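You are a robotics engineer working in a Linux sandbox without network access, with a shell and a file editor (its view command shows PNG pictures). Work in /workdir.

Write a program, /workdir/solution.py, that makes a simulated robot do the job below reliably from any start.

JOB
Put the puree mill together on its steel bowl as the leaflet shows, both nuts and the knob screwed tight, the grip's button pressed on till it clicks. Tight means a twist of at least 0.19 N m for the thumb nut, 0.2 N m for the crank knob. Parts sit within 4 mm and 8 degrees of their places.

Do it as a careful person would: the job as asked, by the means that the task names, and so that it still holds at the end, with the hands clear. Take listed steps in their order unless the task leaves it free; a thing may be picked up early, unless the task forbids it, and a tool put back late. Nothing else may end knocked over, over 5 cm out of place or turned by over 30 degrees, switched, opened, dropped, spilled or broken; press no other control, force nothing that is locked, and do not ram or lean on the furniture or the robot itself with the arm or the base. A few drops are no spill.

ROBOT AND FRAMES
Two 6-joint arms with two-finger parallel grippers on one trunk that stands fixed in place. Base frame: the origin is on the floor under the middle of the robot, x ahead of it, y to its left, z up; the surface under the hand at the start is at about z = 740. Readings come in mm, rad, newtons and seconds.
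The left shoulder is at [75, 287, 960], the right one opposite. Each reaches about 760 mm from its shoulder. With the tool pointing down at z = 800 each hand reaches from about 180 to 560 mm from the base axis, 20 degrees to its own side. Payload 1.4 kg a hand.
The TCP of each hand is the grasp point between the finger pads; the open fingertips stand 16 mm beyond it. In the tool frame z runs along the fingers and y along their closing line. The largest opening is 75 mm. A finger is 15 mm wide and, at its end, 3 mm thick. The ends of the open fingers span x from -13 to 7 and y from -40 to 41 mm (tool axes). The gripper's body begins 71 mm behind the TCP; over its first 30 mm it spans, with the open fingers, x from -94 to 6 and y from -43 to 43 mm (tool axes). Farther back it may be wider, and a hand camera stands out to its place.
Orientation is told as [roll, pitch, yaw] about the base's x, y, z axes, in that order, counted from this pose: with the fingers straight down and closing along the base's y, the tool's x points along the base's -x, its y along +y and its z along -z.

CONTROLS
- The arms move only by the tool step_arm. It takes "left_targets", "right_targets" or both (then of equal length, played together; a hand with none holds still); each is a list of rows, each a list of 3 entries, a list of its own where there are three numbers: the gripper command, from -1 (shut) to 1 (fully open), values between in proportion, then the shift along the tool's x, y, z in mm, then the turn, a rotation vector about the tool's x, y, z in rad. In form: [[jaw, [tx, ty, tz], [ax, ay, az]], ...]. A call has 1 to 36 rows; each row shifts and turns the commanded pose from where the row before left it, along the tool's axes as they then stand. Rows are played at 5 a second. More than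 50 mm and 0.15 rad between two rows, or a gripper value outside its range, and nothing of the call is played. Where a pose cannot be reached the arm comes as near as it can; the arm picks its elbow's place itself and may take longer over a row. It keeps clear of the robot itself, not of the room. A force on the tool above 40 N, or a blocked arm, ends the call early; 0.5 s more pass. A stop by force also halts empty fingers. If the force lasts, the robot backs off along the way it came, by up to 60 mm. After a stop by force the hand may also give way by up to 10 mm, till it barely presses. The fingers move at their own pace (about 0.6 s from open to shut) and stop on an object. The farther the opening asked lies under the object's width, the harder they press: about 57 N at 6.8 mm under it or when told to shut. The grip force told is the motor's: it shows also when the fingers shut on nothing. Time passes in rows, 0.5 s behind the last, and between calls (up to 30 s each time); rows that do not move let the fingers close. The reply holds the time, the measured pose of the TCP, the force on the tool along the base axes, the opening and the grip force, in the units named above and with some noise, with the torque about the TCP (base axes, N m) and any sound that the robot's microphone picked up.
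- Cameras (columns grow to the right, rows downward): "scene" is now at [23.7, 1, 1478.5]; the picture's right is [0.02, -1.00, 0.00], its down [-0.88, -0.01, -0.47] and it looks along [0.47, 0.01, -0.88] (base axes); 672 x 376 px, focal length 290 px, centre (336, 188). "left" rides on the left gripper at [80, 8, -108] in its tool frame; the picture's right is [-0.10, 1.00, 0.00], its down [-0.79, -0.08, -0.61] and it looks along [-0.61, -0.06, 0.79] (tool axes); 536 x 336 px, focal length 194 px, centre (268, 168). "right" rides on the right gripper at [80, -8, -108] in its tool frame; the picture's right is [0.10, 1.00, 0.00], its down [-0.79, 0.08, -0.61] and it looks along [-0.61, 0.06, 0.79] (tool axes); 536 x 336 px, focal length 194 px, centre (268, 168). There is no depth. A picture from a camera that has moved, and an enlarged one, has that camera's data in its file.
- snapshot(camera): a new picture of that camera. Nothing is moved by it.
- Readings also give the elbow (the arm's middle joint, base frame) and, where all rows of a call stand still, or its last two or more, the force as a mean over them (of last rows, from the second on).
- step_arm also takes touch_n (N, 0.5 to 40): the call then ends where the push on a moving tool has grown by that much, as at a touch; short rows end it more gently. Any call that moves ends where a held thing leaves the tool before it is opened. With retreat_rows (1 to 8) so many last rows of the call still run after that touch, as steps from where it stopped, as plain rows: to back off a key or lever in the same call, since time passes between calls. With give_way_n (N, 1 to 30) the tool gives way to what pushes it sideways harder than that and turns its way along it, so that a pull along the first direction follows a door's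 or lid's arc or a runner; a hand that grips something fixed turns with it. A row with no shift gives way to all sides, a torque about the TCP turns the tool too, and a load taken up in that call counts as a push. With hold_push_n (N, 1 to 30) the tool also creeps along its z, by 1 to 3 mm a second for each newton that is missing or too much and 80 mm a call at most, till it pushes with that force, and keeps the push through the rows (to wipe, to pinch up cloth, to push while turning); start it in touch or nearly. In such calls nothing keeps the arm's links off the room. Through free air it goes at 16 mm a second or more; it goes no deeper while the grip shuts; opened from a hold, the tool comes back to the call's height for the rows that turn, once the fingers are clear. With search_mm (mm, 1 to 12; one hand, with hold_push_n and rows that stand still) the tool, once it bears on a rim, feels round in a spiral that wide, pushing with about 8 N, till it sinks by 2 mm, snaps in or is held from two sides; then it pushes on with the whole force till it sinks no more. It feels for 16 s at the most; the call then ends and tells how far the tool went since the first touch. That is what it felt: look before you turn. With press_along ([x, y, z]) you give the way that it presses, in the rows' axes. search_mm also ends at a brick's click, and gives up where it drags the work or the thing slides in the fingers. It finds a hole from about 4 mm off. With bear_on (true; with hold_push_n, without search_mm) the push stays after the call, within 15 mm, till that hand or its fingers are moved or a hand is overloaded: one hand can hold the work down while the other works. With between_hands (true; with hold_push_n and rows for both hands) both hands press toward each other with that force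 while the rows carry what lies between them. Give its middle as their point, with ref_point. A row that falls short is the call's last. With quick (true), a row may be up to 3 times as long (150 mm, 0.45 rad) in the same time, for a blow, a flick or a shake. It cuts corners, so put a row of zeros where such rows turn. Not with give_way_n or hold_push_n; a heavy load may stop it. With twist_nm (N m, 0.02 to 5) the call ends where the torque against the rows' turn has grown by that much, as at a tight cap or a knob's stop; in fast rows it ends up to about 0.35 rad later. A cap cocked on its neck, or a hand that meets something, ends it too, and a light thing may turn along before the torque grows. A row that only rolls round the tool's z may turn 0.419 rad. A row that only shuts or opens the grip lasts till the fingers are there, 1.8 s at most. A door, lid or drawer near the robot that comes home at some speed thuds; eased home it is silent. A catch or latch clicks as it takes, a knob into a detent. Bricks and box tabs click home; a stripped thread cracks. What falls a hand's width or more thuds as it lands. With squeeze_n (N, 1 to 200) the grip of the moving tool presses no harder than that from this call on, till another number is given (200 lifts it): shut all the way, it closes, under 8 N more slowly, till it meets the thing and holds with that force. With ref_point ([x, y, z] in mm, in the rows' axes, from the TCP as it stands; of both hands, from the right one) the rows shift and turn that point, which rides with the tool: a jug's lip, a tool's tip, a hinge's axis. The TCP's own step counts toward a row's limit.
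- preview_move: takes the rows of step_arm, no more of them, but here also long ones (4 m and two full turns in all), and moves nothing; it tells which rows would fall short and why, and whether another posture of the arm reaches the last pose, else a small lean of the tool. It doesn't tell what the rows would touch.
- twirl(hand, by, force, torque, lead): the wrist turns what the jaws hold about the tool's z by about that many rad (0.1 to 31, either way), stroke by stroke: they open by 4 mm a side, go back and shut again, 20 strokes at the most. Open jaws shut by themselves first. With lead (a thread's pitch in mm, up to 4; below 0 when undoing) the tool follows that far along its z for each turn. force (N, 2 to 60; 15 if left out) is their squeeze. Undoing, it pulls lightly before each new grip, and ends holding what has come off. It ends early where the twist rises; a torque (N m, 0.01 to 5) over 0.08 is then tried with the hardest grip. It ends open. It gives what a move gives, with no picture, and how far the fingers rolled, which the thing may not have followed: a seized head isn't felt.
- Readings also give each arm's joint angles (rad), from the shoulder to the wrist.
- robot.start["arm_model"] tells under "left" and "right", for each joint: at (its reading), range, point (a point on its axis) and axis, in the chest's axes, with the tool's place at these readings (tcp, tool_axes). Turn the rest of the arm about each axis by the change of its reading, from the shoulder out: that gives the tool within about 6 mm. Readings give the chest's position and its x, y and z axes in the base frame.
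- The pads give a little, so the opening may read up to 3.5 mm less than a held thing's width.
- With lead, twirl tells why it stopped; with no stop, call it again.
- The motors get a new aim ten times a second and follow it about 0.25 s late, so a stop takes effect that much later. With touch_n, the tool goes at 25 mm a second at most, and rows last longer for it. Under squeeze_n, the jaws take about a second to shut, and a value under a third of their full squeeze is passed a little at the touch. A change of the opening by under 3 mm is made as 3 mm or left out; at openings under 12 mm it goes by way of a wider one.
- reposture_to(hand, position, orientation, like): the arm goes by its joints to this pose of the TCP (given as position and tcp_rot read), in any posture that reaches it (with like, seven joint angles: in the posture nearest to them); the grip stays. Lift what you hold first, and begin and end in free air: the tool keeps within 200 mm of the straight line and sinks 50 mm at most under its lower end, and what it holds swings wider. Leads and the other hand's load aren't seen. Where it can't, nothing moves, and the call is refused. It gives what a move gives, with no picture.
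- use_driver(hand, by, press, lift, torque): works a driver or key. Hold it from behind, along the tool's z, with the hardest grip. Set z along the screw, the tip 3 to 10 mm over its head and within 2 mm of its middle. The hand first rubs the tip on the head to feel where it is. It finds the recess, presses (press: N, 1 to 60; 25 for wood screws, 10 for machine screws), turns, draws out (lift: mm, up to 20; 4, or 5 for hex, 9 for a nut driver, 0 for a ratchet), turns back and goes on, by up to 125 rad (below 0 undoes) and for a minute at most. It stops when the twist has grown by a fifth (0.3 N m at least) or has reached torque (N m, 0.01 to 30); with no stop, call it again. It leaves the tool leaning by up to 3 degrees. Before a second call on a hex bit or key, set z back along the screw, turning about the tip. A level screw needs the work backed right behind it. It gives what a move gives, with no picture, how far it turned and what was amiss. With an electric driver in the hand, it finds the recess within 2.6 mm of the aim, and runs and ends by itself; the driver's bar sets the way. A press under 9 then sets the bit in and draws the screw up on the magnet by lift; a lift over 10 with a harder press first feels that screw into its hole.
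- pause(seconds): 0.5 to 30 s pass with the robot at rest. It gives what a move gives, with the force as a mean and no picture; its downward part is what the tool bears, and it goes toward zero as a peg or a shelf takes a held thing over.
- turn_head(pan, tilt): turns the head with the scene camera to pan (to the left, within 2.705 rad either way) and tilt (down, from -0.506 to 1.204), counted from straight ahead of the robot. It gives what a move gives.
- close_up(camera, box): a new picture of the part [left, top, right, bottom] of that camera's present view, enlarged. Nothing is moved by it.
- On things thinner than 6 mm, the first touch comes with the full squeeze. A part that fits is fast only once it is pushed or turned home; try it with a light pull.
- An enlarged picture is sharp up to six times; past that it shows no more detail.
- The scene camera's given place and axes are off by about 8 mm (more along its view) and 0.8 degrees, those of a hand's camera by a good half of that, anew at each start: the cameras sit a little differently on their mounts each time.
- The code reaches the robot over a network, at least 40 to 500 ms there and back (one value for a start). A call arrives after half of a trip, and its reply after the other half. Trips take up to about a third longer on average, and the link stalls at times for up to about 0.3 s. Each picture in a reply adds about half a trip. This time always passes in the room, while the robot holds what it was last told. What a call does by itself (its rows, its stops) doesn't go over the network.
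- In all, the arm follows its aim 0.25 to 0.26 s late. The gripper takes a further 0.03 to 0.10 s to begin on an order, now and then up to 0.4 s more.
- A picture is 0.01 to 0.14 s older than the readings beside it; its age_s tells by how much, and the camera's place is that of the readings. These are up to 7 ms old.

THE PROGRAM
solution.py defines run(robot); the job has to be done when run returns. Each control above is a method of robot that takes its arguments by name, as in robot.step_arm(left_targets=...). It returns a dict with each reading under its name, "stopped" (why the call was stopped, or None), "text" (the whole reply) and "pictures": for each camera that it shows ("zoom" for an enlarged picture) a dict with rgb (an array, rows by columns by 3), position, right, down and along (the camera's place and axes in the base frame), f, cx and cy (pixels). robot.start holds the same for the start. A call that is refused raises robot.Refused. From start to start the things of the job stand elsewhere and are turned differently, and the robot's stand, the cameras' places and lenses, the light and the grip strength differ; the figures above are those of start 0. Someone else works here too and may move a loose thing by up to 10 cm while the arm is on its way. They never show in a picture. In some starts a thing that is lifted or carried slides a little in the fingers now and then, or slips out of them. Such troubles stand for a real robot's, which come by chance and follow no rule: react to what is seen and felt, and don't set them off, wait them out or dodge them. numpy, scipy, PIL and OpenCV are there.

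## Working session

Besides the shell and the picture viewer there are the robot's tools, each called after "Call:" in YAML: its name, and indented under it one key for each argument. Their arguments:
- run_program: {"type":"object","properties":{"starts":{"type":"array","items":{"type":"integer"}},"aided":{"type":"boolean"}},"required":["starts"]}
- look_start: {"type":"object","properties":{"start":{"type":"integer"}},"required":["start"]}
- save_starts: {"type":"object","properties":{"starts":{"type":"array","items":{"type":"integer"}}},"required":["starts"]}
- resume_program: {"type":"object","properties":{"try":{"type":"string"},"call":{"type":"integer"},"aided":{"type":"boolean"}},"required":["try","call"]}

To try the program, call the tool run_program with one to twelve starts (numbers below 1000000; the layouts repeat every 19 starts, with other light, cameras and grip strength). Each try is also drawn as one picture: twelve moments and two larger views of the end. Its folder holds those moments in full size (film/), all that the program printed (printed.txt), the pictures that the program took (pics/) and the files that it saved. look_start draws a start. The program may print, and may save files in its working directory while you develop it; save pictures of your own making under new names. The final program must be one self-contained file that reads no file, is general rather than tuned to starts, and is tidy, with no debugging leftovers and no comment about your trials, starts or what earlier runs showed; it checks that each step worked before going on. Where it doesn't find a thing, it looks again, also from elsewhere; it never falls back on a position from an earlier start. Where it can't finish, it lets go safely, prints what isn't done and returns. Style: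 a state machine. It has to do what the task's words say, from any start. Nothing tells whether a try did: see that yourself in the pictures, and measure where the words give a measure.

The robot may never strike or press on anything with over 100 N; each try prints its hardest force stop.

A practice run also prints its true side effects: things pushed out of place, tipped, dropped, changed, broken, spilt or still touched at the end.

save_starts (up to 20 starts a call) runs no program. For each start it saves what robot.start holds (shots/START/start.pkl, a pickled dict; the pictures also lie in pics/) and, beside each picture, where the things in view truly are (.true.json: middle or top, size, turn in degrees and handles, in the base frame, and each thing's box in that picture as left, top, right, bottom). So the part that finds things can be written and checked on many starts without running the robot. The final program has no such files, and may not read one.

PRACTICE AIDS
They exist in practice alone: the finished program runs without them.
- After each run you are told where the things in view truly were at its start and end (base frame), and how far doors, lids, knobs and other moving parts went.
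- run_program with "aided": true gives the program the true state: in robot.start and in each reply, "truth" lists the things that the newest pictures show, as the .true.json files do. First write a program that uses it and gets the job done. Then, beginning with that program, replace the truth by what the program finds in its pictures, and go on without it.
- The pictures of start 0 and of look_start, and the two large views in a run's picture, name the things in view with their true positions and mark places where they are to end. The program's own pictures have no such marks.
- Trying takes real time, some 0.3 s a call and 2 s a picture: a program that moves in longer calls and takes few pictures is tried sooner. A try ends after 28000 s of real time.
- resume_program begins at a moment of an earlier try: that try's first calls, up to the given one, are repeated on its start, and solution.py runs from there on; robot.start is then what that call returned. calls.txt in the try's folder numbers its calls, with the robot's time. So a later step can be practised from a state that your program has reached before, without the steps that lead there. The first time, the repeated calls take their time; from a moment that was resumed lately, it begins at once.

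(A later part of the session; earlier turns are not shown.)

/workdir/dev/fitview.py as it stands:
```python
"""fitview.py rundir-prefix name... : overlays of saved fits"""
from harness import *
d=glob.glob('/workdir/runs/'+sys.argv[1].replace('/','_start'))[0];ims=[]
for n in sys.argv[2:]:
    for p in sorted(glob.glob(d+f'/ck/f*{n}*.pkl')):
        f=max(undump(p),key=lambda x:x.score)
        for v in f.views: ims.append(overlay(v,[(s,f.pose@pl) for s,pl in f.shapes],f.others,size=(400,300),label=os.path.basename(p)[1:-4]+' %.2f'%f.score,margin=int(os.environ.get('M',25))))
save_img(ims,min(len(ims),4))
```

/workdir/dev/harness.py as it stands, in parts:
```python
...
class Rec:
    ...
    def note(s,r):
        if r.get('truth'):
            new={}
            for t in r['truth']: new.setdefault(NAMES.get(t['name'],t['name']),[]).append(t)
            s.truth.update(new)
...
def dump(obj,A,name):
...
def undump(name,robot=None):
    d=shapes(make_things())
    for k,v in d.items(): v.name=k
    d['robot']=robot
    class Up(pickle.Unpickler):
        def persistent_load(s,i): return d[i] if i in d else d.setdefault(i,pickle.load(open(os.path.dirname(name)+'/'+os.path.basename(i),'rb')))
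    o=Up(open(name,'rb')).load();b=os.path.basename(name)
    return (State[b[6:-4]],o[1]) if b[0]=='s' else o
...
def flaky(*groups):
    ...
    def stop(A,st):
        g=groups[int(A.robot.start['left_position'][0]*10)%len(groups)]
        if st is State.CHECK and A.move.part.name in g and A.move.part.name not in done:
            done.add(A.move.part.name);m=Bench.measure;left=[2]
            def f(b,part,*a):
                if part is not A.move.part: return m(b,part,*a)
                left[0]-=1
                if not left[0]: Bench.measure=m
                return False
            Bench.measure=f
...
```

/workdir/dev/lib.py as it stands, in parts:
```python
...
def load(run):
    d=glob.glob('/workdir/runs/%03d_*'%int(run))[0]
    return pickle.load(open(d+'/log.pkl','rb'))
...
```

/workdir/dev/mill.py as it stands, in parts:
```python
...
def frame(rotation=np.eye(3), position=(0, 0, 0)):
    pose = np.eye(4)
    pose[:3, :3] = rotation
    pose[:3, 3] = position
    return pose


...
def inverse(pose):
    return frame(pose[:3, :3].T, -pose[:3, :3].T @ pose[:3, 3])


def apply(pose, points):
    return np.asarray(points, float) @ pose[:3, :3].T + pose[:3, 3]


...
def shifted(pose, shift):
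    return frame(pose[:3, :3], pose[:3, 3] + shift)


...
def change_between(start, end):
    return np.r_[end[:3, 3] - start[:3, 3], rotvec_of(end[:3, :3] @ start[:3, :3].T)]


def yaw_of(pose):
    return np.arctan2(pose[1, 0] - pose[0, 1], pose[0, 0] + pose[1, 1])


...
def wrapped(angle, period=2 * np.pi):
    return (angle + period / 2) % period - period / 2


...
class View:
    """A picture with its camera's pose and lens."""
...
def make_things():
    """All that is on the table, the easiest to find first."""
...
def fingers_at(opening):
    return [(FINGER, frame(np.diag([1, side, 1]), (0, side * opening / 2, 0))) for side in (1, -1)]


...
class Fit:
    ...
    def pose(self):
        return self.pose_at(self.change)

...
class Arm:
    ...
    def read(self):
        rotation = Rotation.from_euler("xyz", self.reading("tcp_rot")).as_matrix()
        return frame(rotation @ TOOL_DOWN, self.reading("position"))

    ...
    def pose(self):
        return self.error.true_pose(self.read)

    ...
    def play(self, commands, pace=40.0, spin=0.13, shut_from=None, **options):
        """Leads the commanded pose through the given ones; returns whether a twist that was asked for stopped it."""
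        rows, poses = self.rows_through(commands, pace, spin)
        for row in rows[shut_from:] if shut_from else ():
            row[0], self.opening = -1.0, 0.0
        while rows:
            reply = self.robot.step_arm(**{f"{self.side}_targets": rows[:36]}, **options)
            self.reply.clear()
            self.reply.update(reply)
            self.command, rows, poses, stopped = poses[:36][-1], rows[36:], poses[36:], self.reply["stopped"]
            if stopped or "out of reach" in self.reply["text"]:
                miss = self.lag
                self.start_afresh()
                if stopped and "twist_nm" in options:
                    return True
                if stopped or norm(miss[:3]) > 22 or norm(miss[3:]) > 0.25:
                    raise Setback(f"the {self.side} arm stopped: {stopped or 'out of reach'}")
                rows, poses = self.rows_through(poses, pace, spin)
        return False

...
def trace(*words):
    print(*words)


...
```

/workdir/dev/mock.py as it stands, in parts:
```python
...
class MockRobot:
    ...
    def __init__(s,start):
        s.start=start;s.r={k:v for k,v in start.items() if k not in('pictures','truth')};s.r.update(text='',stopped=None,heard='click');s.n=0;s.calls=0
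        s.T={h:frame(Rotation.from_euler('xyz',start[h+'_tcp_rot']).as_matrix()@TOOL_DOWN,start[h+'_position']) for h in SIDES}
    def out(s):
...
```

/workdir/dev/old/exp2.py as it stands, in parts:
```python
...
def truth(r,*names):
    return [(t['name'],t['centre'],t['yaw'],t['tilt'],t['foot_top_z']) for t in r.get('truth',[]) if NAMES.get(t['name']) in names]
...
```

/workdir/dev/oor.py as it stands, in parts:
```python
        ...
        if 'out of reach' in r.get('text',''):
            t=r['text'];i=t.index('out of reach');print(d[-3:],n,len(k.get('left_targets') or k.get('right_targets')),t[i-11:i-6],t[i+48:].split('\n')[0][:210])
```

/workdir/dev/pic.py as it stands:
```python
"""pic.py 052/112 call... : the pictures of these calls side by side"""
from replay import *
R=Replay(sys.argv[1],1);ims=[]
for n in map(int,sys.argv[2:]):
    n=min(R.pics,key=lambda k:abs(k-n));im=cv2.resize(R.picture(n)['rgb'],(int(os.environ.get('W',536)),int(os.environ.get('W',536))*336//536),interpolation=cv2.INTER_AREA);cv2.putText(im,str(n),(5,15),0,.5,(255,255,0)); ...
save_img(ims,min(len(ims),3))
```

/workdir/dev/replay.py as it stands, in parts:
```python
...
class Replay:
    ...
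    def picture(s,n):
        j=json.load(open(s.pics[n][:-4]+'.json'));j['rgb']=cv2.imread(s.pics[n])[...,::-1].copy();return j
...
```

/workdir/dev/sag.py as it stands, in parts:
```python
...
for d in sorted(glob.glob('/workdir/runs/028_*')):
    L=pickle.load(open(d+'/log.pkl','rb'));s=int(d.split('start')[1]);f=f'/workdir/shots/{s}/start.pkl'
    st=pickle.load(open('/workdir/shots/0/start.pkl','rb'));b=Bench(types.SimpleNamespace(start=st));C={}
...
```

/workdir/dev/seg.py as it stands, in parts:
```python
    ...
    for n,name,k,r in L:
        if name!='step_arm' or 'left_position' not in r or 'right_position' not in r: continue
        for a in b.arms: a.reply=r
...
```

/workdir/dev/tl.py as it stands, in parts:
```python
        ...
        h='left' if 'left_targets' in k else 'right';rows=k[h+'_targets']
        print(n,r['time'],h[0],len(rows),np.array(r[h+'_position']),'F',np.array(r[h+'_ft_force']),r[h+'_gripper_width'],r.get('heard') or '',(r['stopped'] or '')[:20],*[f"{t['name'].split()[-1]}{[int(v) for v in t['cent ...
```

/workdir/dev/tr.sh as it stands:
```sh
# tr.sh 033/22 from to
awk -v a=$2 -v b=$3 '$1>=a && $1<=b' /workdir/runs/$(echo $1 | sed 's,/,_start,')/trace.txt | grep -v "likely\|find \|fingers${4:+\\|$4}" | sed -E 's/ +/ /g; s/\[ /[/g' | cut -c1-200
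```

```bash
cd /workdir; sh dev/tr.sh 055/144 428 500 "look\|tighten\|grips" | cut -c1-190; echo; sh dev/tr.sh 055/140 43 56 | cut -c1-190;  sh dev/tr.sh 055/140 302 372 "look\|grips" | cut -c1-190
```

```text
435 1025 stroke 9 True -1.84 0.05 23.9 50.8 None
439 1029 measure hopper True [(0.71, 329)] [-0.29 0.16 0.64 -1.43 -0.24 0.02] [325.98 13.24 802.41] 72.2 T[333.0, 15.0] z[799.0, 887.0] yaw73.0 tilt1
439 1029 raised 7.7 [-2.86 2.14 2.67]
442 1034 measure hopper True [(0.77, 300)] [-0.18 -0.52 -1.23 -1.57 -0.77 0.13] [325.8 12.72 801.52] 72.2 T[332.0, 13.0] z[799.0, 886.0] yaw73.0 tilt1
442 1034 raised 5.2 [-2.19 2.98 0.07]
442 1034 measure left nut True [(0.61, 229)] [0.87 -1.24 1.29 0. -0. 0. ] [352.42 97.91 870.45] 72.2 T[357.0, 95.0] z[874.0, 888.0] yaw84.0 tilt1
442 1034 nut [0.63 -0.89 1.89] [-0.77 1.61 -2.42]
445 1042 stroke 10 True 1.67 0.68 24.8 49.2 None
450 1048 == CHECK left left nut
452 1048 measure hopper True [(0.76, 331)] [0.45 0.15 -0.34 1.77 1.83 -0.12] [326.26 12.86 801.18] 71.7 T[333.0, 13.0] z[800.0, 885.0] yaw72.0 tilt0
452 1048 raised 3.6 [-1.24 0.02 2.34]
453 1048 measure left nut True [(0.83, 228)] [-1.03 -1.01 3.51 0.96 -1.71 0.02] [354.14 95.59 873.48] 71.8 T[360.0, 95.0] z[873.0, 887.0] yaw77.0 tilt0
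453 1048 check left nut [-1.03 -1.01 3.51] 2.0 0.0
453 1048 ## Setback: the left nut is not home.
453 1048 == RECOVER
461 1055 == SEARCH
461 1055 == CHOOSE
461 1055 == BRACE left left nut
461 1055 == FETCH left left nut 5.4 [357.96 -0.61 891.48 -1.02 0. -0.01 -0. ] [358.5 -0.6 887.95 -1.03 -0.03 -0.03 0. ]
466 1073 measure hopper True [(0.62, 452)] [0.44 1.43 -0.15 1.2 -0.86 0.08] [326.7 14.3 801.03] 72.1 T[333.0, 13.0] z[800.0, 884.0] yaw72.0 tilt0
466 1073 raised 1.8 [0.23 0.38 1.68]
469 1079 measure hopper True [(0.64, 469)] [0.18 0.14 -0.35 0.99 -0.19 0.08] [326.88 14.44 802.4 ] 72.4 T[332.0, 13.0] z[799.0, 887.0] yaw72.0 tilt1
469 1079 raised 3.5 [1.3 2.26 2.55]
470 1079 measure left nut False [(0.31, 229), (0.31, 229)] [0. 0. 0. 0. 0. 0.] [352.37 96.41 876.43] 72.4 T[359.0, 96.0] z[872.0, 887.0] yaw77.0 tilt1
470 1079 ## Setback: the left nut is not seen where it was.
470 1079 == RECOVER
478 1090 == SEARCH
484 1104 ## Setback: the left nut is nowhere to be seen.
484 1104 == RECOVER
496 1123 == SEARCH

43 88 == CHOOSE
43 88 == RELOCATE right spring 1.8 [297.42 0.77 759. -0.19 -0. 0. 0. ] [352.98 -0.13 759. -0.4 0. 0. -0. ]
46 100 look right 321 [1.37 -4.06 -2.12 -0.41 -0.06 -0.07]
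47 100 measure spring True [(0.41, 293), (0.41, 293)] [0.07 0.13 -0. -0. -0. 0. ] [274.31 -93.68 740. ] 3.0 T[274.0, -93.0] z[740.0, 755.0] yaw5.0 tilt0
50 110 look right 339 [0.18 -0.84 0.66 -0.13 -0.08 0.07]
50 110 settle [2.26 -0.01 4.53 -0.01 -0.01 0. ]
52 115 look right 349 [0.2 0.32 0.29 -0.03 -0.07 0.1 ]
52 115 settle [2.25 0.43 4.21 -0. -0.01 -0. ]
54 121 ## Setback: something blocks the right hand.
54 121 == RECOVER
302 720 ## Setback: the spring is not on the mill.
302 720 == RECOVER
310 728 == SEARCH
315 737 measure spring False [(0.55, 41)] [0. 0. 0. 0. 0. 0.] [294.03 317.62 740. ] -9.0 T[330.0, 22.0] z[846.0, 862.0] yaw-20.0 tilt2
317 740 == REVISIT right spring
318 743 == CHECK right spring
320 743 measure hopper True [(0.74, 692)] [-1.38 0.5 1.44 0.19 0.11 0.05] [327.96 23.27 803.57] 73.9 T[328.0, 23.0] z[799.0, 890.0] yaw74.0 tilt2
320 743 raised 6.2 [0.97 3.88 3.27]
321 743 measure spring True [(0.39, 223), (0.41, 217)] [1.66 0.99 -0.39 0.07 -0.48 -0.02] [330.32 21.55 847.14] -17.1 T[330.0, 22.0] z[846.0, 862.0] yaw-20.0 tilt2
321 743 check spring [1.66 0.99 -0.39] 0.5 -0.0
321 743 ## The spring is in place.
321 743 == CHOOSE
321 743 == BRACE right collar
321 743 == FETCH right collar 4.6 [325.05 -0.3 758.36 -0.12 0. -0.42 -0. ] [413.44 0.87 880.7 0.4 0.01 -0.46 0. ]
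326 757 measure collar True [(0.71, 288)] [0.15 -0.02 0. -0. -0. -0. ] [374. -398.67 740. ] -9.0 T[374.0, -398.0] z[740.0, 746.0] yaw-38.0 tilt0
328 762 settle [0.52 0.73 0.46 0. 0. -0. ]
330 766 == ALIGN right collar
334 777 measure hopper True [(0.78, 631)] [1.01 -0.55 -0.38 -0.1 -0.13 -0.12] [328.97 22.72 803.19] 73.7 T[328.0, 23.0] z[799.0, 890.0] yaw74.0 tilt2
334 777 raised 5.7 [0.66 3.32 3.07]
335 777 hold collar True [(0.67, 235)] [-0.42 -1.13 -0.29 -0.38 -0. -0.01] [327.46 15.35 918.05] 87.9 T[327.0, 18.0] z[916.0, 924.0] yaw59.0 tilt2
335 777 measure paddle True [(0.54, 341)] [0.38 0.26 0.01 -0. -0.01 0.27] [330.28 21.76 809.4 ] -16.9 T[329.0, 22.0] z[806.0, 906.0] yaw-17.0 tilt2
335 777 == INSERT right collar
337 783 settle [1.63 -0.46 1.8 -0. -0. 0.01]
339 789 settle [-0.39 -0.31 -1.44 -0. -0. -0. ]
340 794 down 22.0 23.3
341 798 down 11.3 10.4
342 801 down -3 0.1
342 801 == RELEASE right collar
345 804 == CHECK right collar
347 804 measure hopper True [(0.77, 749)] [0.38 -0.56 -0. 0. 0.04 -0.09] [329.35 22.16 803.19] 73.7 T[328.0, 23.0] z[799.0, 890.0] yaw74.0 tilt2
347 804 raised 5.7 [0.67 3.36 3.02]
348 804 measure collar True [(0.72, 215)] [0.07 0.18 0.41 -0.03 -0.01 -0. ] [330.29 19.42 862.56] -16.9 T[329.0, 22.0] z[861.0, 868.0] yaw59.0 tilt2
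348 804 check collar [0.07 0.18 0.41] 0.0 -0.0
348 804 ## The collar is in place.
348 804 == CHOOSE
348 804 == BRACE right bar
348 804 == FETCH right bar 6.1 [523.99 1.21 771.9 -0.1 -0. -0.21 0. ] [388.71 0.84 885.83 0.45 0. -0.25 -0. ]
349 808 ## Setback: the right arm finds no free way.
349 808 == RECOVER
361 830 == SEARCH
361 830 == CHOOSE
361 830 == BRACE left bar
366 854 settle [0.43 0.35 0.43 -0.01 0. 0. ]
367 857 == FETCH left bar 6.3 [219.83 -0.25 771.9 -1.78 0. -0.21 -0. ] [370.5 -0.73 883.9 -1.12 0. -0.21 0. ]
372 870 measure bar True [(0.8, 466)] [0.04 0.08 0. -0. 0. -0.06] [259.18 218.27 754. ] 63.6 T[260.0, 219.0] z[754.0, 760.0] yaw-116.0 tilt0
```

```bash
cd /workdir; for r in runs/05[345]_*; do echo $r; grep " fingers " $r/trace.txt | grep -v Setback | sed -E 's/ +/ /g' | awk '{printf "%s %s %s %s %s %.2f | ", $4,$5,$6,$7,$8,$NF} END{print ""}'; done; cd dev; python3 pic.py 055/145 19 20 23 34 157 281
```

```text
runs/053_start118
left [ 7.37 4.68 -2.36 0.92 | left [ 0.19 0.11 0.09 0.92 | right [ 0.41 -0.19 -1.06 0.90 | right [ 0.35 -0.07 0.28 0.90 | 
runs/053_start119
left [-3.42 4.62 6.18 -0. 0.89 | left [ 0.41 0. 0.23 0.83 | right [-0.16 -1.41 7.69 0. 0.94 | right [ 0.04 0. 0.06 0.94 | 
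runs/053_start122
left [-0.52 5.95 0.41 0. 0.93 | left [ 0.17 0. 0.09 0.91 | right [ 3.03 -1.34 -1.01 0.93 | right [ 0.25 -0.03 0.16 0.91 | 
runs/053_start123
left [ 4.76 -0.31 -0.32 0.92 | left [ 0.23 -0.04 0.11 0.92 | right [ 0.78 -0.18 -10.23 0.91 | right [ 0.27 -0.09 0.16 0.92 | 
runs/054_start133
left [-4.65 1.08 6.78 -0. 0.93 | left [ 0.26 0.27 0.12 0.86 | right [ 6.89 -2.43 -2.56 0.93 | right [ 0.13 0.05 0.06 0.88 | 
runs/054_start134
left [-4.35 -1.64 5.88 0. 0.94 | left [ 0.1 0.08 0.05 0.91 | right [ 1.14 0.44 -0.17 0.88 | right [ 0.27 -0.08 0.2 0.86 | 
runs/054_start135
left [ 5.39 -2.61 -3.75 0.92 | left [ 0.31 0.11 0.18 0.90 | right [-4.5 4.87 7.17 0. 0.88 | right [ 0.29 0.08 0.23 0.88 | 
runs/054_start140
left [ 0.93 3.02 1.89 0.92 | left [ 0.01 0.18 -0.11 0.87 | right [ 5.74 1.9 1.67 0.92 | right [ 0.05 -0.21 -0.07 0.89 | 
runs/055_start140
left [ 0.93 3.02 1.89 0.92 | left [ 0.01 0.17 -0.1 0.88 | right [ 5.73 1.9 1.67 0.92 | right [ 0.05 -0.21 -0.07 0.89 | 
runs/055_start143
left [-9.94 1.03 10.36 0. 0.89 | left [ 0.23 -0.15 0.11 0.91 | right [ 1.8 -3.98 -1.09 0.88 | right [ 0.2 -0.04 0.04 0.86 | 
runs/055_start144
left [ 5.79 -3.07 1.89 0.89 | left [-0.02 0.1 0. 0. 0.86 | right [-4.55 2.85 4.34 0. 0.87 | right [ 0.01 0.06 -0.07 0.87 | 
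runs/055_start145
left [ 3.99 0.04 -0.7 0.90 | left [ 0.29 0.01 0.17 0.84 | right [-3.17 1.52 3.69 -0. 0.45 | right [-3.57 1.35 4.38 -0. 0.45 | 
```

View /workdir/m.png

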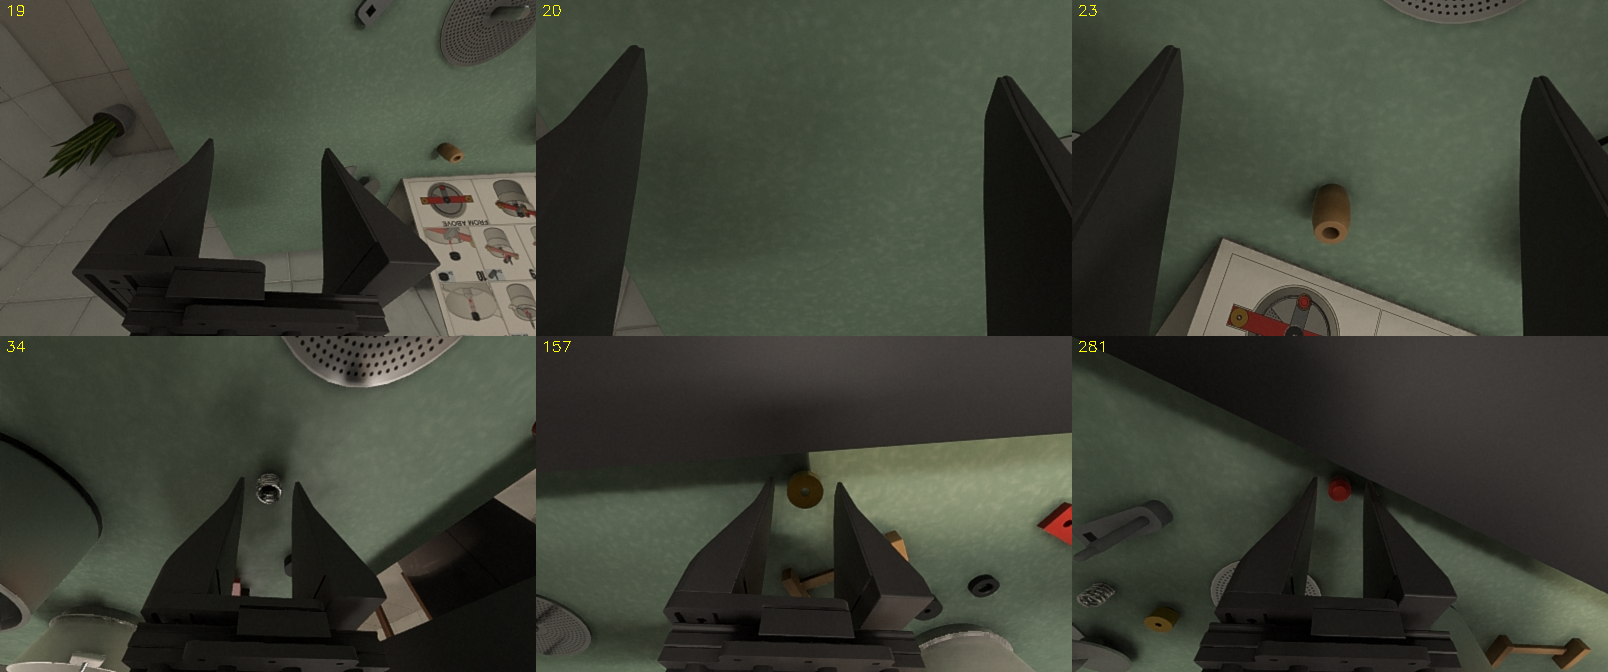

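```bash
cd /workdir/dev; cat > t4.py <<'E'
from replay import *
def rough(wide,mount,opening,depths,sp):
    fingers=fingers_at(opening);g=wide.pose@inverse(mount)
    fs=[Fit(fingers,shifted(g,d*wide.pose[:3,2]),[wide],sp) for d in depths]
    f=max(fs,key=lambda f:f.score)
    return np.array([x.score for x in fs]),change_between(mount,inverse(f.pose)@wide.pose)[:3]
def rd(r,h): return frame(Rotation.from_euler('xyz',r[h+'_tcp_rot']).as_matrix()@TOOL_DOWN,r[h+'_position'])
for run in ('055/145','055/143'):
  R=Replay(run,1)
  for n,h in ((12,'left'),(19,'right'),(22,'right')):
    v=View(R.picture(n));r=R.L[n-1][3];m=inverse(rd(r,h))@v.pose;t=time.time()
    print(run,h,*rough(v,m,r[h+'_gripper_width'],range(-24,25,6),(5,6,5,0,0,0)),round(time.time()-t,1))
for s in range(0,39,3):
    if not os.path.exists(f'/workdir/shots/{s}/start.pkl'): continue
    r=pickle.load(open(f'/workdir/shots/{s}/start.pkl','rb'))
    for h in SIDES:
        v=View(r['pictures'][h]);print(s,h,*rough(v,inverse(rd(r,h))@v.pose,r[h+'_gripper_width'],range(-24,25,6),(5,6,5,0,0,0)))
E
python3 t4.py; python3 pic.py 055/140 46 50 52
```

```text
055/145 left [0.89 0.94 0.95 0.95 0.95 0.95 0.95 0.95 0.46] [ 3.71 -0.11  0.04] 0.3
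055/145 right [0.94 0.94 0.94 0.94 0.52 0.51 0.43 0.38 0.37] [-7.57 -0.56 12.28] 0.3
055/145 right [0.94 0.94 0.94 0.94 0.51 0.5  0.43 0.41 0.39] [-7.75 -0.59 12.08] 0.3
055/143 left [0.92 0.91 0.91 0.91 0.91 0.5  0.47 0.47 0.42] [-9.84  0.56 10.67] 0.3
055/143 right [0.84 0.87 0.88 0.88 0.88 0.88 0.88 0.53 0.52] [ 2.48 -3.32 -0.32] 0.3
055/143 right [0.4  0.79 0.78 0.79 0.79 0.78 0.79 0.77 0.48] [ 2.01 -3.25  0.  ] 0.3
0 left [0.88 0.88 0.87 0.88 0.88 0.88 0.87 0.44 0.45] [-6.76  4.11  1.16]
0 right [0.89 0.9  0.9  0.9  0.9  0.89 0.53 0.47 0.44] [-1.21 -0.97  6.78]
3 left [0.44 0.45 0.91 0.91 0.91 0.92 0.91 0.91 0.46] [ 6.93 -2.36 -2.03]
3 right [0.85 0.85 0.85 0.85 0.86 0.49 0.48 0.44 0.43] [-2.63  3.71  8.24]
6 left [0.45 0.95 0.96 0.96 0.96 0.96 0.96 0.96 0.49] [ 4.98  0.6  -1.58]
6 right [0.49 0.97 0.96 0.96 0.96 0.96 0.53 0.53 0.45] [ 3.49 -1.24  3.72]
9 left [0.43 0.49 0.49 0.91 0.91 0.91 0.91 0.91 0.48] [ 5.87 -0.08 -1.99]
9 right [0.4  0.4  0.94 0.95 0.95 0.94 0.95 0.94 0.47] [ 1.86  1.32 -2.01]
12 left [0.4  0.91 0.92 0.93 0.93 0.93 0.93 0.43 0.43] [-0.13  3.28  0.72]
12 right [0.48 0.48 0.88 0.88 0.88 0.88 0.88 0.54 0.54] [ 7.6  -0.63 -1.7 ]
15 left [0.46 0.53 0.95 0.95 0.95 0.95 0.95 0.5  0.48] [-1.4  -2.01 -2.69]
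15 right [0.4  0.43 0.93 0.93 0.92 0.93 0.93 0.93 0.52] [10.35  2.48 -6.54]
18 left [0.39 0.44 0.88 0.88 0.88 0.87 0.87 0.87 0.49] [ 0.44 -1.09 -6.23]
18 right [0.87 0.87 0.86 0.86 0.55 0.55 0.55 0.5  0.34] [-6.63 -2.34  5.54]
```

View /workdir/m.png

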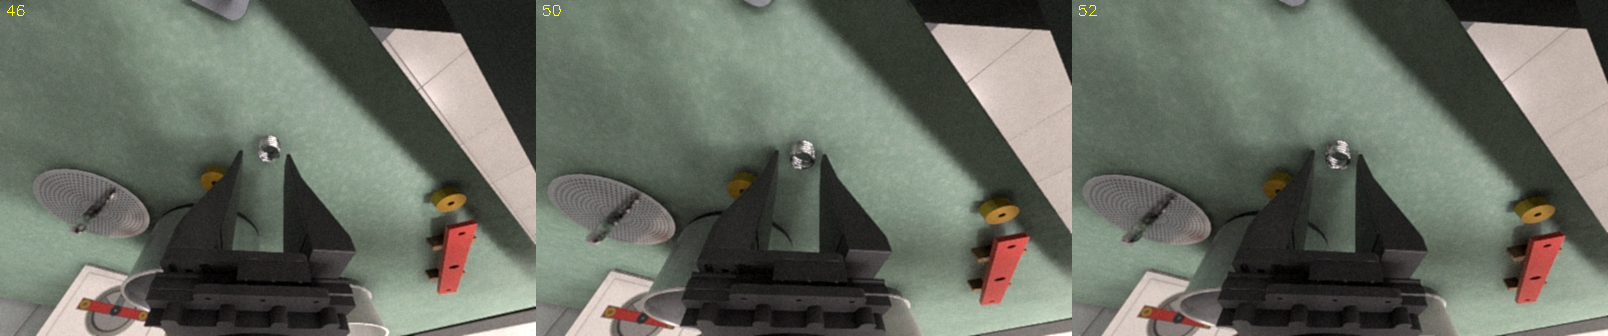

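```bash
cd /workdir/dev; cat > t4.py <<'E'
from replay import *
for run in ('055/140',):
  R=Replay(run,1)
  for n in range(44,56):
    _,nm,k,r=R.L[n]
    if nm=='step_arm': print(n,len(k.get('right_targets',[])),r['right_position'],r['right_tcp_rot'],r['right_ft_force'],r['right_joint angles'],r['text'][:150].replace('\n',' / '))
E
python3 t4.py; sh tr.sh 054/140 43 57 | cut -c1-150; sh tr.sh 055/140 54 75 | cut -c1-150
```

```text
44 1 [394.3, -299.9, 778.6] [-0.028, -0.042, 0.04] [-0.5, -0.2, -0.9] [0.017, 0.606, 0.0, 1.874, 0.62, 1.599, -0.023] time: 94.0 / left_position: [197.7, 138.5, 997.6] / left_tcp_rot: [0.015, -0.763, -0.817] / left_ft_force: [0.7, 0.7, 0.9] / left_mean force: [0.43, 0.67, 0.6
45 29 [273.3, -87.4, 781.2] [-0.012, -0.047, 0.615] [1.3, 1.1, -1.1] [0.771, 0.499, 0.0, 2.044, 0.555, 1.59, 0.157] time: 100.5 / left_position: [197.7, 138.5, 997.6] / left_tcp_rot: [0.015, -0.763, -0.817] / left_ft_force: [0.5, 1.5, 0.1] / left_wrist_torque: [-0.01, 0.03,
48 18 [273.9, -82.6, 783.5] [-0.009, -0.05, 0.614] [-0.2, -0.7, 0.3] [0.78, 0.499, 0.0, 2.028, 0.564, 1.588, 0.164] time: 105.9 / left_position: [197.7, 138.5, 997.6] / left_tcp_rot: [0.015, -0.763, -0.817] / left_ft_force: [0.6, 0.3, 0.1] / left_wrist_torque: [0.0, 0.01, 0
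49 19 [275.5, -81.7, 763.7] [-0.018, -0.061, 0.618] [-0.8, -0.5, 1.8] [0.784, 0.552, 0.0, 2.047, 0.485, 1.599, 0.166] time: 110.4 / left_position: [197.7, 138.5, 997.6] / left_tcp_rot: [0.015, -0.763, -0.817] / left_ft_force: [0.0, 0.6, 0.2] / left_wrist_torque: [0.04, 0.02, 
51 18 [275.3, -81.6, 763.1] [-0.014, -0.064, 0.614] [-2.0, -0.5, 5.3] [0.782, 0.55, 0.0, 2.053, 0.476, 1.595, 0.168] time: 115.2 / left_position: [197.7, 138.5, 997.6] / left_tcp_rot: [0.015, -0.763, -0.817] / left_ft_force: [0.5, 0.8, -0.1] / left_wrist_torque: [0.0, -0.02,
53 18 [275.3, -81.5, 763.3] [-0.016, -0.059, 0.611] [-1.8, -0.6, 7.6] [0.782, 0.553, 0.0, 2.046, 0.487, 1.597, 0.171] time: 120.0 / left_position: [197.7, 138.5, 997.6] / left_tcp_rot: [0.015, -0.763, -0.817] / left_ft_force: [0.9, 1.1, 1.2] / left_wrist_torque: [0.04, -0.01,
54 3 [273.9, -82.8, 772.7] [-0.023, -0.054, 0.616] [4.3, 2.8, -2.8] [0.785, 0.525, 0.0, 2.04, 0.524, 1.602, 0.169] time: 121.3 / left_position: [197.7, 138.5, 997.6] / left_tcp_rot: [0.015, -0.763, -0.817] / left_ft_force: [0.6, 0.7, 0.2] / left_wrist_torque: [-0.02, 0.01,
55 0 [274.6, -83.2, 772.7] [-0.021, -0.056, 0.614] [-0.8, 0.8, -0.8] [0.784, 0.527, 0.0, 2.04, 0.524, 1.6, 0.169] time: 127.5 / left_position: [118.0, 532.0, 998.7] / left_tcp_rot: [0.019, -0.031, 1.197] / left_ft_force: [2.2, 1.3, 0.1] / left_wrist_torque: [0.0, 0.01, 0.
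43 88 == CHOOSE
43 88 == RELOCATE right spring 1.8 [297.69 0.77 759. -0.19 0. 0. 0. ] [352.98 -0.13 759. -0.4 0. 0. -0. ]
46 100 look right 329 [1.45 -4.15 -1.73 -0.41 -0.02 0.06]
47 100 measure spring True [(0.41, 293), (0.41, 293)] [0.16 -0.19 -0. 0. -0. -0. ] [274.19 -93.4 740. ] 3.0 T[274.0, -93.0] z[740.0, 755.0] yaw5.0 til
49 106 look right 353 [0.33 -0.55 0.01 0. 0.02 -0.03]
49 106 settle [0.74 -0.32 1.35 0. -0. 0. ]
50 108 grips right True 18 17.6 59.3
52 116 grips right True 18 17.6 59.0
53 116 look right 498 [0.84 1.08 1.19 0.42 -0.19 0.1 ]
57 122 == CHOOSE
57 122 == RELOCATE left left nut 5.7 [260.84 -0.95 759.06 0.54 0. 0.42 -0. ] [321.71 0.06 759.06 1.25 0. 0.42 -0. ]
54 121 ## Setback: something blocks the right hand.
54 121 == RECOVER
63 133 == SEARCH
63 133 == CHOOSE
63 133 == RELOCATE right spring 2.3 [297.23 0.77 759. 0.7 0. 0. 0. ] [352.98 -0.13 759. -0.4 0. 0. 0. ]
69 167 look right 110 [-1.32 0.54 -0.82 -0.32 -0.12 -0.08]
70 167 measure spring True [(0.38, 292), (0.38, 292)] [-0.08 0.67 -0. -0. -0. -0. ] [273.93 -93.17 740. ] -6.0 T[274.0, -93.0] z[740.0, 755.0] yaw5.0 
72 172 look right 106 [0.25 -0.01 -0.37 -0. -0.03 0.09]
72 172 settle [0.81 -0.6 -0.11 -0. -0. 0. ]
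73 174 grips right True 18 17.6 59.1
```

```bash
cd /workdir; grep -h " check " runs/05[2345]_*/trace.txt | sed -E 's/ +/ /g; s/\[ /[/' | python3 -c "
import sys,re,collections,numpy as np
np.set_printoptions(precision=1,suppress=True,linewidth=200)
D=collections.defaultdict(list)
for l in sys.stdin:
    n=l.split(' check ')[1].split(' [')[0];v=[float(x) for x in re.findall(r'-?\d+\.\d*',l.split('[')[1])];D[n].append([np.hypot(*v[:2]),v[2],v[3]])
for n,v in D.items():
    v=np.array(v);print(n,len(v),'xy',np.sort(v[:,0])[-3:],'z',np.sort(v[:,1])[[0,1,len(v)//2,-3,-2,-1]],'tilt',np.sort(v[:,2])[-3:])
"; cd dev; python3 fitview.py 055/144 0439_hop 0442_hop 0452_hop 0466_hop 0469_hop 0453_left 0470_left
```

```text
bowl 16 xy [4.3 5.3 6.2] z [ 0. -0.  0. -0.  0. -0.] tilt [0. 0. 0.]
disc 15 xy [1.1 1.2 1.3] z [-0.1  0.   0.2  0.3  0.3  1. ] tilt [0.4 0.5 1.9]
paddle 15 xy [1.3 1.4 1.7] z [0.2 0.2 0.6 1.  1.  1.1] tilt [0.4 0.5 0.7]
spring 14 xy [2.7 2.9 3.5] z [-3.6 -2.2 -0.4  0.8  1.1  1.4] tilt [2.1 2.8 4.4]
collar 14 xy [0.8 1.3 1.6] z [-0.4 -0.4  0.3  0.4  0.6  0.7] tilt [0.3 0.4 0.4]
bar 13 xy [1.2 1.3 1.4] z [-1.2 -1.  -0.1  0.5  0.6  0.9] tilt [0.3 0.5 0.5]
left nut 13 xy [1.9 1.9 2.5] z [-1.8 -1.1  0.2  0.7  1.1  3.5] tilt [0.9 1.6 2. ]
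right nut 12 xy [1.3 1.4 1.5] z [-0.   0.1  0.3  0.6  0.7  1. ] tilt [0.7 0.8 0.9]
crank 12 xy [0.7 0.9 0.9] z [0.  0.1 0.7 1.2 1.3 1.6] tilt [3.6 3.6 4. ]
knob 12 xy [0.5 0.7 0.7] z [-0.3 -0.2  0.1  0.2  0.2  0.3] tilt [0.4 0.6 0.7]
grip 12 xy [1.6 1.8 2.1] z [-0.2 -0.1  0.5  0.8  0.9  1.3] tilt [0.4 0.4 0.6]
button 12 xy [1.1 2.2 2.4] z [-0.3 -0.2  0.3  0.4  0.5  0.8] tilt [0.8 1.  1.1]
```

View /workdir/m.png

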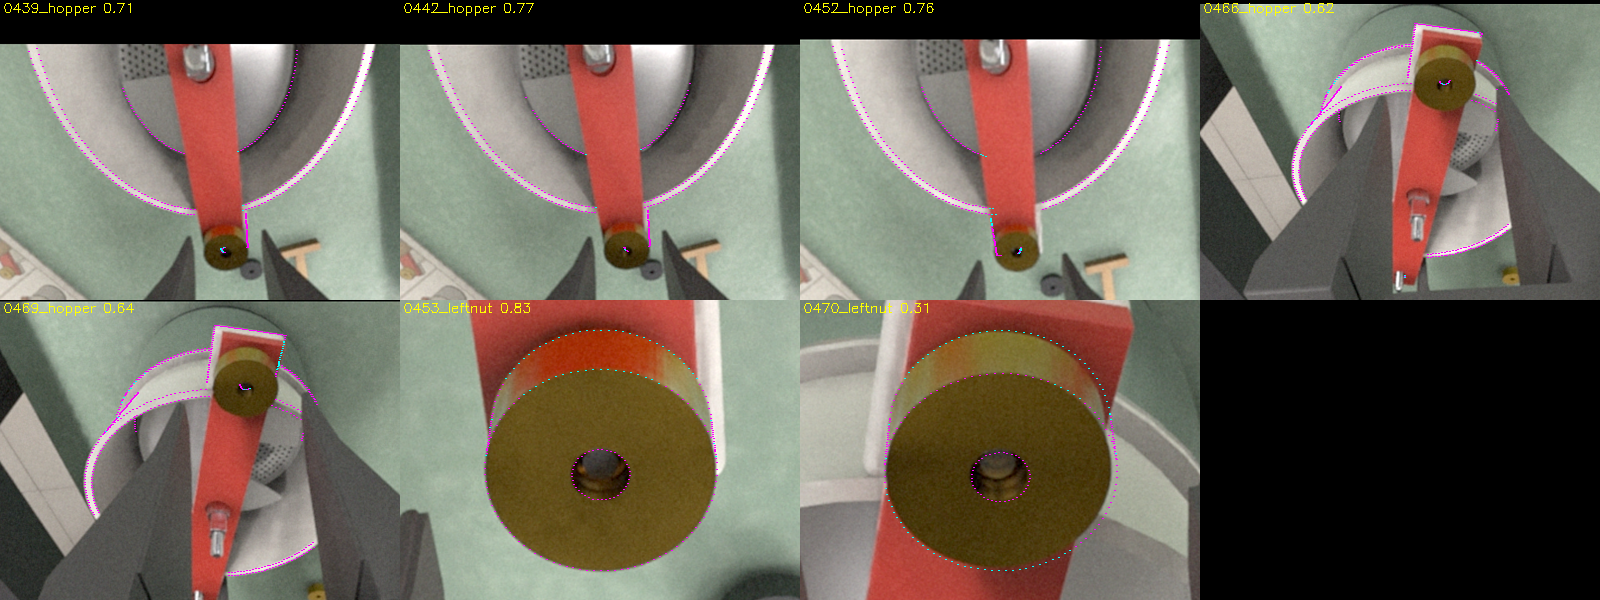

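```bash
cd /workdir/dev; cat > t7.py <<'E'
from replay import *
import re,collections
T=make_things();out=collections.defaultdict(list)
for run in sys.argv[1:]:
    R=Replay(run,1);d=R.d;last=1;s=''
    for l in open(d+'/trace.txt'):
        w=l.split();n=int(w[0])
        if n>500 and run=='055/144': break
        if w[2]=='==': s=' '.join(w[5:7]) if 'nut' in l else ' '.join(w[5:6])
        if w[2:4]==['measure','hopper'] and s in('left nut','right nut','crank','knob','grip','button'):
            for i in range(last,n+1): Rec.note(R,R.L[i][3])
            last=n;f=max(undump(f'{d}/ck/f{n:04d}_hopper.pkl'),key=lambda f:f.score)
            bp=[p for s_,p in f.others if getattr(s_,'name','')=='bar'][0];oth=[(s_,p) for s_,p in f.others if getattr(s_,'name','')!='bar']
            rel=inverse(f.guess)@bp;t=R.truth['bar'][0]
            def err(P):
                c=apply(P@frame(position=(0,0,66)),[(x,y,z) for x in(-100,100) for y in(-13,13) for z in(0,6)])
                return [*(c.mean(0)[:2]-t['centre'][:2]),c[:,2].min()-t['foot_top_z'][0],c[:,2].max()-t['foot_top_z'][1],wrapped(yaw_of(P)-t['yaw']*DEG,np.pi)/DEG]
            g=Fit(f.shapes+[(T['bar'].shape,rel)],f.guess,f.views,(2.5,2.5,2,.015,.015,.008),oth)
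            h=Fit(f.shapes+[(T['bar'].shape,frame(position=(0,0,66)))],f.guess,f.views,(2.5,2.5,2,.015,.015,.008),oth)
            out[run].append((s,n,err(f.pose)+[f.score],err(g.pose)+[g.score],err(h.pose)+[h.score]))
pickle.dump(dict(out),open(f'/tmp/t7_{os.getpid()}.pkl','wb'))
E
rm -f /tmp/t7_*; (timeout 560 python3 t7.py 055/144 055/143 054/133 054/135 053/118 & timeout 560 python3 t7.py 055/140 054/134 053/119 053/122 053/123; wait); cat > t8.py <<'E'
import glob,pickle,numpy as np,collections
np.set_printoptions(precision=1,suppress=True,linewidth=200)
D=collections.defaultdict(list)
for f in glob.glob('/tmp/t7_*'):
    for run,rows in pickle.load(open(f,'rb')).items():
        a=np.array([r[2:] for r in rows]);a[:,:,:2]-=np.median(a[:,:,:2],axis=(0,1))
        for r,x in zip(rows,a):
            D[r[0]].append(x)
            if run=='055/144': print(r[1],*x)
for k,v in D.items():
    v=np.array(v)
    for i in range(3): print(k,len(v),i,'rms',np.sqrt((v[:,i,:5]**2).mean(0)),'max',np.abs(v[:,i,:5]).max(0),'score %.2f %.2f'%(v[:,i,5].min(),np.median(v[:,i,5])))
E
python3 t8.py
```

```text
362 [-2.  -0.7  1.2 -0.3 -0.3  0.8] [-1.7  0.  -0.4  0.9 -0.4  0.7] [-1.2 -0.4 -0.2  1.3 -0.1  0.7]
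376 [-0.2 -0.4 -0.1  1.2 -0.5  0.8] [-0.2 -0.  -0.8  1.7 -0.5  0.7] [ 0.3 -0.5 -0.3  1.6 -0.4  0.8]
391 [ 0.6 -1.2 -1.6  1.6 -0.7  0.8] [ 0.  -0.7 -2.2  2.2 -0.5  0.7] [ 0.5 -1.3 -1.4  1.4 -0.4  0.7]
405 [-1.   0.9 -4.5  5.  -0.5  0.7] [-0.9 -0.2 -2.1  2.9 -0.5  0.7] [-0.4 -0.8 -1.1  2.  -0.3  0.7]
408 [-0.3  1.6 -3.5  6.  -0.6  0.8] [-0.2  0.8 -1.8  4.6 -0.4  0.8] [ 0.3  0.3 -0.9  3.7 -0.4  0.7]
418 [ 0.7  0.9 -4.3  5.6 -0.2  0.8] [ 0.  -0.3 -1.   2.8  0.1  0.7] [ 0.6 -0.3 -1.7  3.6  0.1  0.7]
439 [ 0.1  1.7 -4.8  7.2 -0.8  0.7] [-0.2  0.4 -1.8  5.  -0.8  0.7] [ 0.3 -0.2 -0.7  3.9 -0.6  0.7]
442 [-1.3  2.2 -4.5  5.3 -0.8  0.8] [-0.8  0.6 -0.8  2.3 -0.6  0.7] [-0.3  0.1 -0.   1.5 -0.4  0.7]
452 [ 0.3  0.2 -2.8  5.  -0.3  0.8] [-0.5 -0.2 -1.1  4.1 -0.4  0.7] [ 0.1 -0.3 -1.5  4.3 -0.4  0.7]
466 [ 0.8  0.2 -0.3  2.4  0.1  0.6] [ 0.4 -0.2 -0.   1.5 -0.7  0.6] [ 1.1  0.5  0.2  2.4 -0.7  0.6]
469 [0.5 0.8 1.7 1.1 0.4 0.6] [-0.1  0.2  1.2  0.3 -0.5  0.6] [ 0.5  0.6  0.9  1.3 -0.5  0.6]
left nut 76 0 rms [0.6 0.6 1.6 1.8 0.8] max [2.  2.2 4.8 7.2 1.7] score 0.62 0.84
left nut 76 1 rms [0.4 0.4 1.  1.3 0.7] max [1.7 1.  2.2 5.  1.8] score 0.60 0.79
left nut 76 2 rms [0.6 0.5 1.  1.5 0.6] max [1.3 1.3 1.9 4.3 1.5] score 0.62 0.78
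right nut 65 0 rms [0.5 0.3 0.5 0.6 1.1] max [1.9 0.9 1.3 2.3 2.6] score 0.58 0.69
right nut 65 1 rms [0.5 0.3 0.6 0.6 0.9] max [1.9 1.  1.7 2.1 2. ] score 0.56 0.69
right nut 65 2 rms [0.6 0.4 1.2 0.7 0.9] max [1.9 1.  2.8 2.5 2.6] score 0.54 0.66
crank 18 0 rms [0.2 0.4 0.6 0.5 0.7] max [0.7 1.  1.5 1.1 1.6] score 0.71 0.77
crank 18 1 rms [0.2 0.4 0.6 0.6 0.8] max [0.6 0.9 1.6 1.2 1.6] score 0.61 0.74
crank 18 2 rms [0.3 0.4 0.7 0.6 0.8] max [0.6 1.  1.3 1.4 1.6] score 0.59 0.70
knob 133 0 rms [0.4 0.3 0.7 0.6 0.7] max [0.9 1.5 1.6 1.8 1.5] score 0.68 0.80
knob 133 1 rms [0.3 0.3 0.5 0.6 0.8] max [0.9 1.4 1.5 1.6 2. ] score 0.67 0.79
knob 133 2 rms [0.3 0.3 0.5 0.5 0.8] max [0.9 1.4 1.6 1.9 1.7] score 0.63 0.77
grip 20 0 rms [0.4 0.3 0.7 0.6 0.9] max [1.2 0.5 1.7 1.2 2.2] score 0.66 0.75
grip 20 1 rms [0.4 0.3 0.6 0.8 0.9] max [1.2 0.5 1.6 1.6 2.2] score 0.62 0.72
grip 20 2 rms [0.4 0.3 0.6 0.8 0.8] max [1.1 0.5 1.4 1.6 2.1] score 0.59 0.70
button 28 0 rms [0.3 0.4 0.5 0.6 1.2] max [1.  1.  1.6 2.  2.5] score 0.63 0.73
button 28 1 rms [0.3 0.4 0.5 0.5 0.8] max [0.9 0.9 1.6 1.3 2. ] score 0.61 0.72
button 28 2 rms [0.3 0.4 0.6 0.6 0.9] max [0.9 0.9 1.7 1.2 1.9] score 0.57 0.70
```

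```bash
cd /workdir/dev; python3 - <<'E'
s=open('t7.py').read()
a=s.index("            g=Fit(");b=s.index("            out[run]")
s=s[:a]+'''            def grp(names):
                nm=lambda s_:getattr(s_,'name','')
                return Fit(f.shapes+[(s_,inverse(f.guess)@p) for s_,p in f.others if nm(s_) in names],f.guess,f.views,(2.5,2.5,2,.015,.015,.008),[(s_,p) for s_,p in f.others if nm(s_) not in names])
            g=grp(('bar','disc'));h=grp(('bar','disc','paddle'))
'''+s[b:]
s=s.replace("s in('left nut','right nut','crank','knob','grip','button')","s in('left nut','right nut','crank','grip')")
open('t7.py','w').write(s)
E
rm -f /tmp/t7_*; (timeout 560 python3 t7.py 055/144 055/143 054/133 054/135 053/118 & timeout 560 python3 t7.py 055/140 054/134 053/119 053/122 053/123; wait); python3 t8.py; sh tr.sh 055/144 360 453 "grips\|tighten\|measure" | cut -c1-110
```

```text
362 [-1.8 -0.9  1.2 -0.3 -0.3  0.8] [-1.5 -0.2 -0.4  0.9 -0.4  0.7] [-1.5 -0.3 -0.6  1.6 -0.5  0.6]
376 [ 0.1 -0.6 -0.1  1.2 -0.5  0.8] [ 0.1 -0.2 -1.1  2.  -0.5  0.7] [-0.  -0.3 -0.4  1.3 -0.5  0.7]
391 [ 0.9 -1.4 -1.6  1.6 -0.7  0.8] [ 0.3 -0.8 -2.5  2.6 -0.5  0.7] [ 0.2 -1.1 -1.2  0.7 -0.5  0.6]
405 [-0.7  0.7 -4.5  5.  -0.5  0.7] [-0.6 -0.4 -2.4  3.3 -0.5  0.7] [-0.6 -0.7 -1.   1.4 -0.4  0.6]
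408 [-0.   1.4 -3.5  6.  -0.6  0.8] [-0.   0.7 -2.2  5.3 -0.5  0.7] [-0.1  0.6 -0.8  2.6 -0.5  0.6]
418 [ 0.9  0.7 -4.3  5.6 -0.2  0.8] [ 0.4  0.3 -3.4  5.  -0.3  0.6] [ 0.3 -0.4 -0.7  1.8  0.   0.6]
439 [ 0.4  1.6 -4.8  7.2 -0.8  0.7] [ 0.   0.2 -1.9  5.2 -0.8  0.7] [-0.1  0.3 -0.7  2.7 -0.8  0.6]
442 [-1.   2.  -4.5  5.3 -0.8  0.8] [-0.6  0.5 -1.   2.5 -0.7  0.7] [-0.8 -0.8  0.3  0.9 -0.4  0.6]
452 [ 0.6  0.  -2.8  5.  -0.3  0.8] [-0.1  0.5 -3.7  5.7 -0.8  0.6] [-0.4 -0.3 -0.   1.4 -0.5  0.6]
466 [ 1.   0.  -0.3  2.4  0.1  0.6] [ 0.7 -0.2  0.8  1.1 -0.7  0.6] [ 0.8 -0.   0.7  1.2 -0.6  0.5]
469 [0.8 0.7 1.7 1.1 0.4 0.6] [ 0.2  0.   1.5  0.1 -0.5  0.6] [ 0.2  0.1  1.3  0.2 -0.4  0.5]
left nut 76 0 rms [0.6 0.6 1.6 1.8 0.8] max [1.8 2.  4.8 7.2 1.7] score 0.62 0.84
left nut 76 1 rms [0.5 0.4 1.5 2.  0.7] max [1.5 1.1 3.7 5.7 1.9] score 0.60 0.75
left nut 76 2 rms [0.5 0.4 0.8 0.9 0.7] max [1.5 1.1 1.5 2.7 1.5] score 0.51 0.64
right nut 65 0 rms [0.5 0.4 0.5 0.6 1.1] max [1.9 1.1 1.3 2.3 2.6] score 0.58 0.69
right nut 65 1 rms [0.5 0.3 0.6 0.6 0.9] max [1.9 1.2 1.7 2.  2.3] score 0.57 0.68
right nut 65 2 rms [0.5 0.4 0.5 0.6 0.9] max [1.9 1.3 1.8 2.1 2.2] score 0.56 0.65
crank 18 0 rms [0.2 0.3 0.6 0.5 0.7] max [0.5 0.8 1.5 1.1 1.6] score 0.71 0.77
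crank 18 1 rms [0.2 0.4 0.7 0.5 0.8] max [0.5 0.8 1.6 0.9 1.6] score 0.61 0.72
crank 18 2 rms [0.2 0.4 0.8 0.4 0.7] max [0.5 0.7 1.8 0.9 1.6] score 0.55 0.68
grip 20 0 rms [0.4 0.2 0.7 0.6 0.9] max [1.1 0.5 1.7 1.2 2.2] score 0.66 0.75
grip 20 1 rms [0.4 0.2 0.8 0.6 0.9] max [1.1 0.5 1.6 1.2 2.2] score 0.60 0.70
grip 20 2 rms [0.4 0.2 0.8 0.6 0.9] max [1.1 0.6 1.9 1.4 2.2] score 0.56 0.65
361 884 look left 103 [-0.6 -0.87 0.72 0.11 -0.27 -0.12]
362 884 raised 4.7 [1.31 2.12 3.84]
362 884 look left 103 [0. 0. 0. 0. 0. 0.]
363 884 hold left nut True [(0.76, 161)] [-0.08 -0.35 -0.46 -0.33 0.22 0. ] [353.19 99.5 897.4 ] 86.6 T[359.0,
363 884 == INSERT left left nut
365 891 look left 126 [0.55 1.54 -0. -0.18 0.24 0.07]
365 891 settle [0.3 1.64 -0.01 -0. 0.01 0. ]
367 896 look left 110 [-0.27 -0.32 0.12 0.02 -0.07 0.04]
367 896 settle [0.16 0.72 -1.03 0. 0. 0. ]
368 901 down 3.5 4.8
369 904 down 2.6 4.8
369 904 == SCREW left left nut
371 909 stroke 0 False -1.84 0.13 24.4 31.3 None
373 910 look left 141 [-0.48 -0.27 0.59 -0.03 -0.27 0.11]
375 914 look left 93 [-1.05 -0.87 -0.13 0.19 0.17 -0.25]
376 914 raised 5.6 [0.6 1.22 5.02]
376 914 nut [-0.12 1.31 3.84] [-4.03 -2.49 0.6 ]
379 925 stroke 1 False -1.84 0.08 24.2 29.1 None
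383 935 stroke 2 False -1.84 0.12 24.4 28.7 None
387 945 stroke 3 False -1.85 0.07 24.4 32.4 None
390 949 look left 95 [0.55 -0.63 0.13 -0.01 -0.24 0.01]
391 949 raised 5.7 [-0.36 -0.06 5.37]
391 949 nut [-1.18 1.62 2.06] [-0.4 -2.38 0.29]
393 957 stroke 4 False -1.84 0.09 24.4 33.3 None
397 966 stroke 5 False -1.84 0.1 24.4 32.4 None
401 975 stroke 6 False -1.85 0.08 24.4 32.8 None
404 980 look left 106 [-0.72 0.95 0.3 -0.02 -0. 0.01]
405 980 raised 9.2 [-2.16 2.82 4.21]
407 984 look left 98 [0.68 0.89 0.64 -0.41 0.03 -0.01]
408 984 raised 6.1 [-1.41 2.48 2.22]
408 984 nut [-0.11 0.47 1.49] [1.56 1.07 -0.65]
410 992 stroke 7 False -1.83 0.09 24.2 27.4 None
417 1002 look left 109 [0.32 -1.16 -0.49 0.29 0.07 -0. ]
418 1002 raised 5.5 [-2.03 0.75 2.78]
418 1002 nut [-0.22 0.35 1.21] [-4.38 1.29 -2.29]
435 1025 stroke 9 True -1.84 0.05 23.9 50.8 None
438 1029 look left 108 [-0.36 -0.13 0.19 -0.03 0.05 0.08]
439 1029 raised 7.7 [-2.86 2.14 2.67]
441 1034 look left 107 [-0.16 0.69 -0.25 -0.08 -0.16 -0.11]
442 1034 raised 5.2 [-2.19 2.98 0.07]
442 1034 nut [0.63 -0.89 1.89] [-0.77 1.61 -2.42]
445 1042 stroke 10 True 1.67 0.68 24.8 49.2 None
450 1048 == CHECK left left nut
451 1048 look left 119 [0.96 0.15 0.99 0.04 -0.03 0.27]
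452 1048 raised 3.6 [-1.24 0.02 2.34]
452 1048 look left 119 [0. 0. 0. 0. 0. 0.]
453 1048 check left nut [-1.03 -1.01 3.51] 2.0 0.0
453 1048 ## Setback: the left nut is not home.
453 1048 == RECOVER
```

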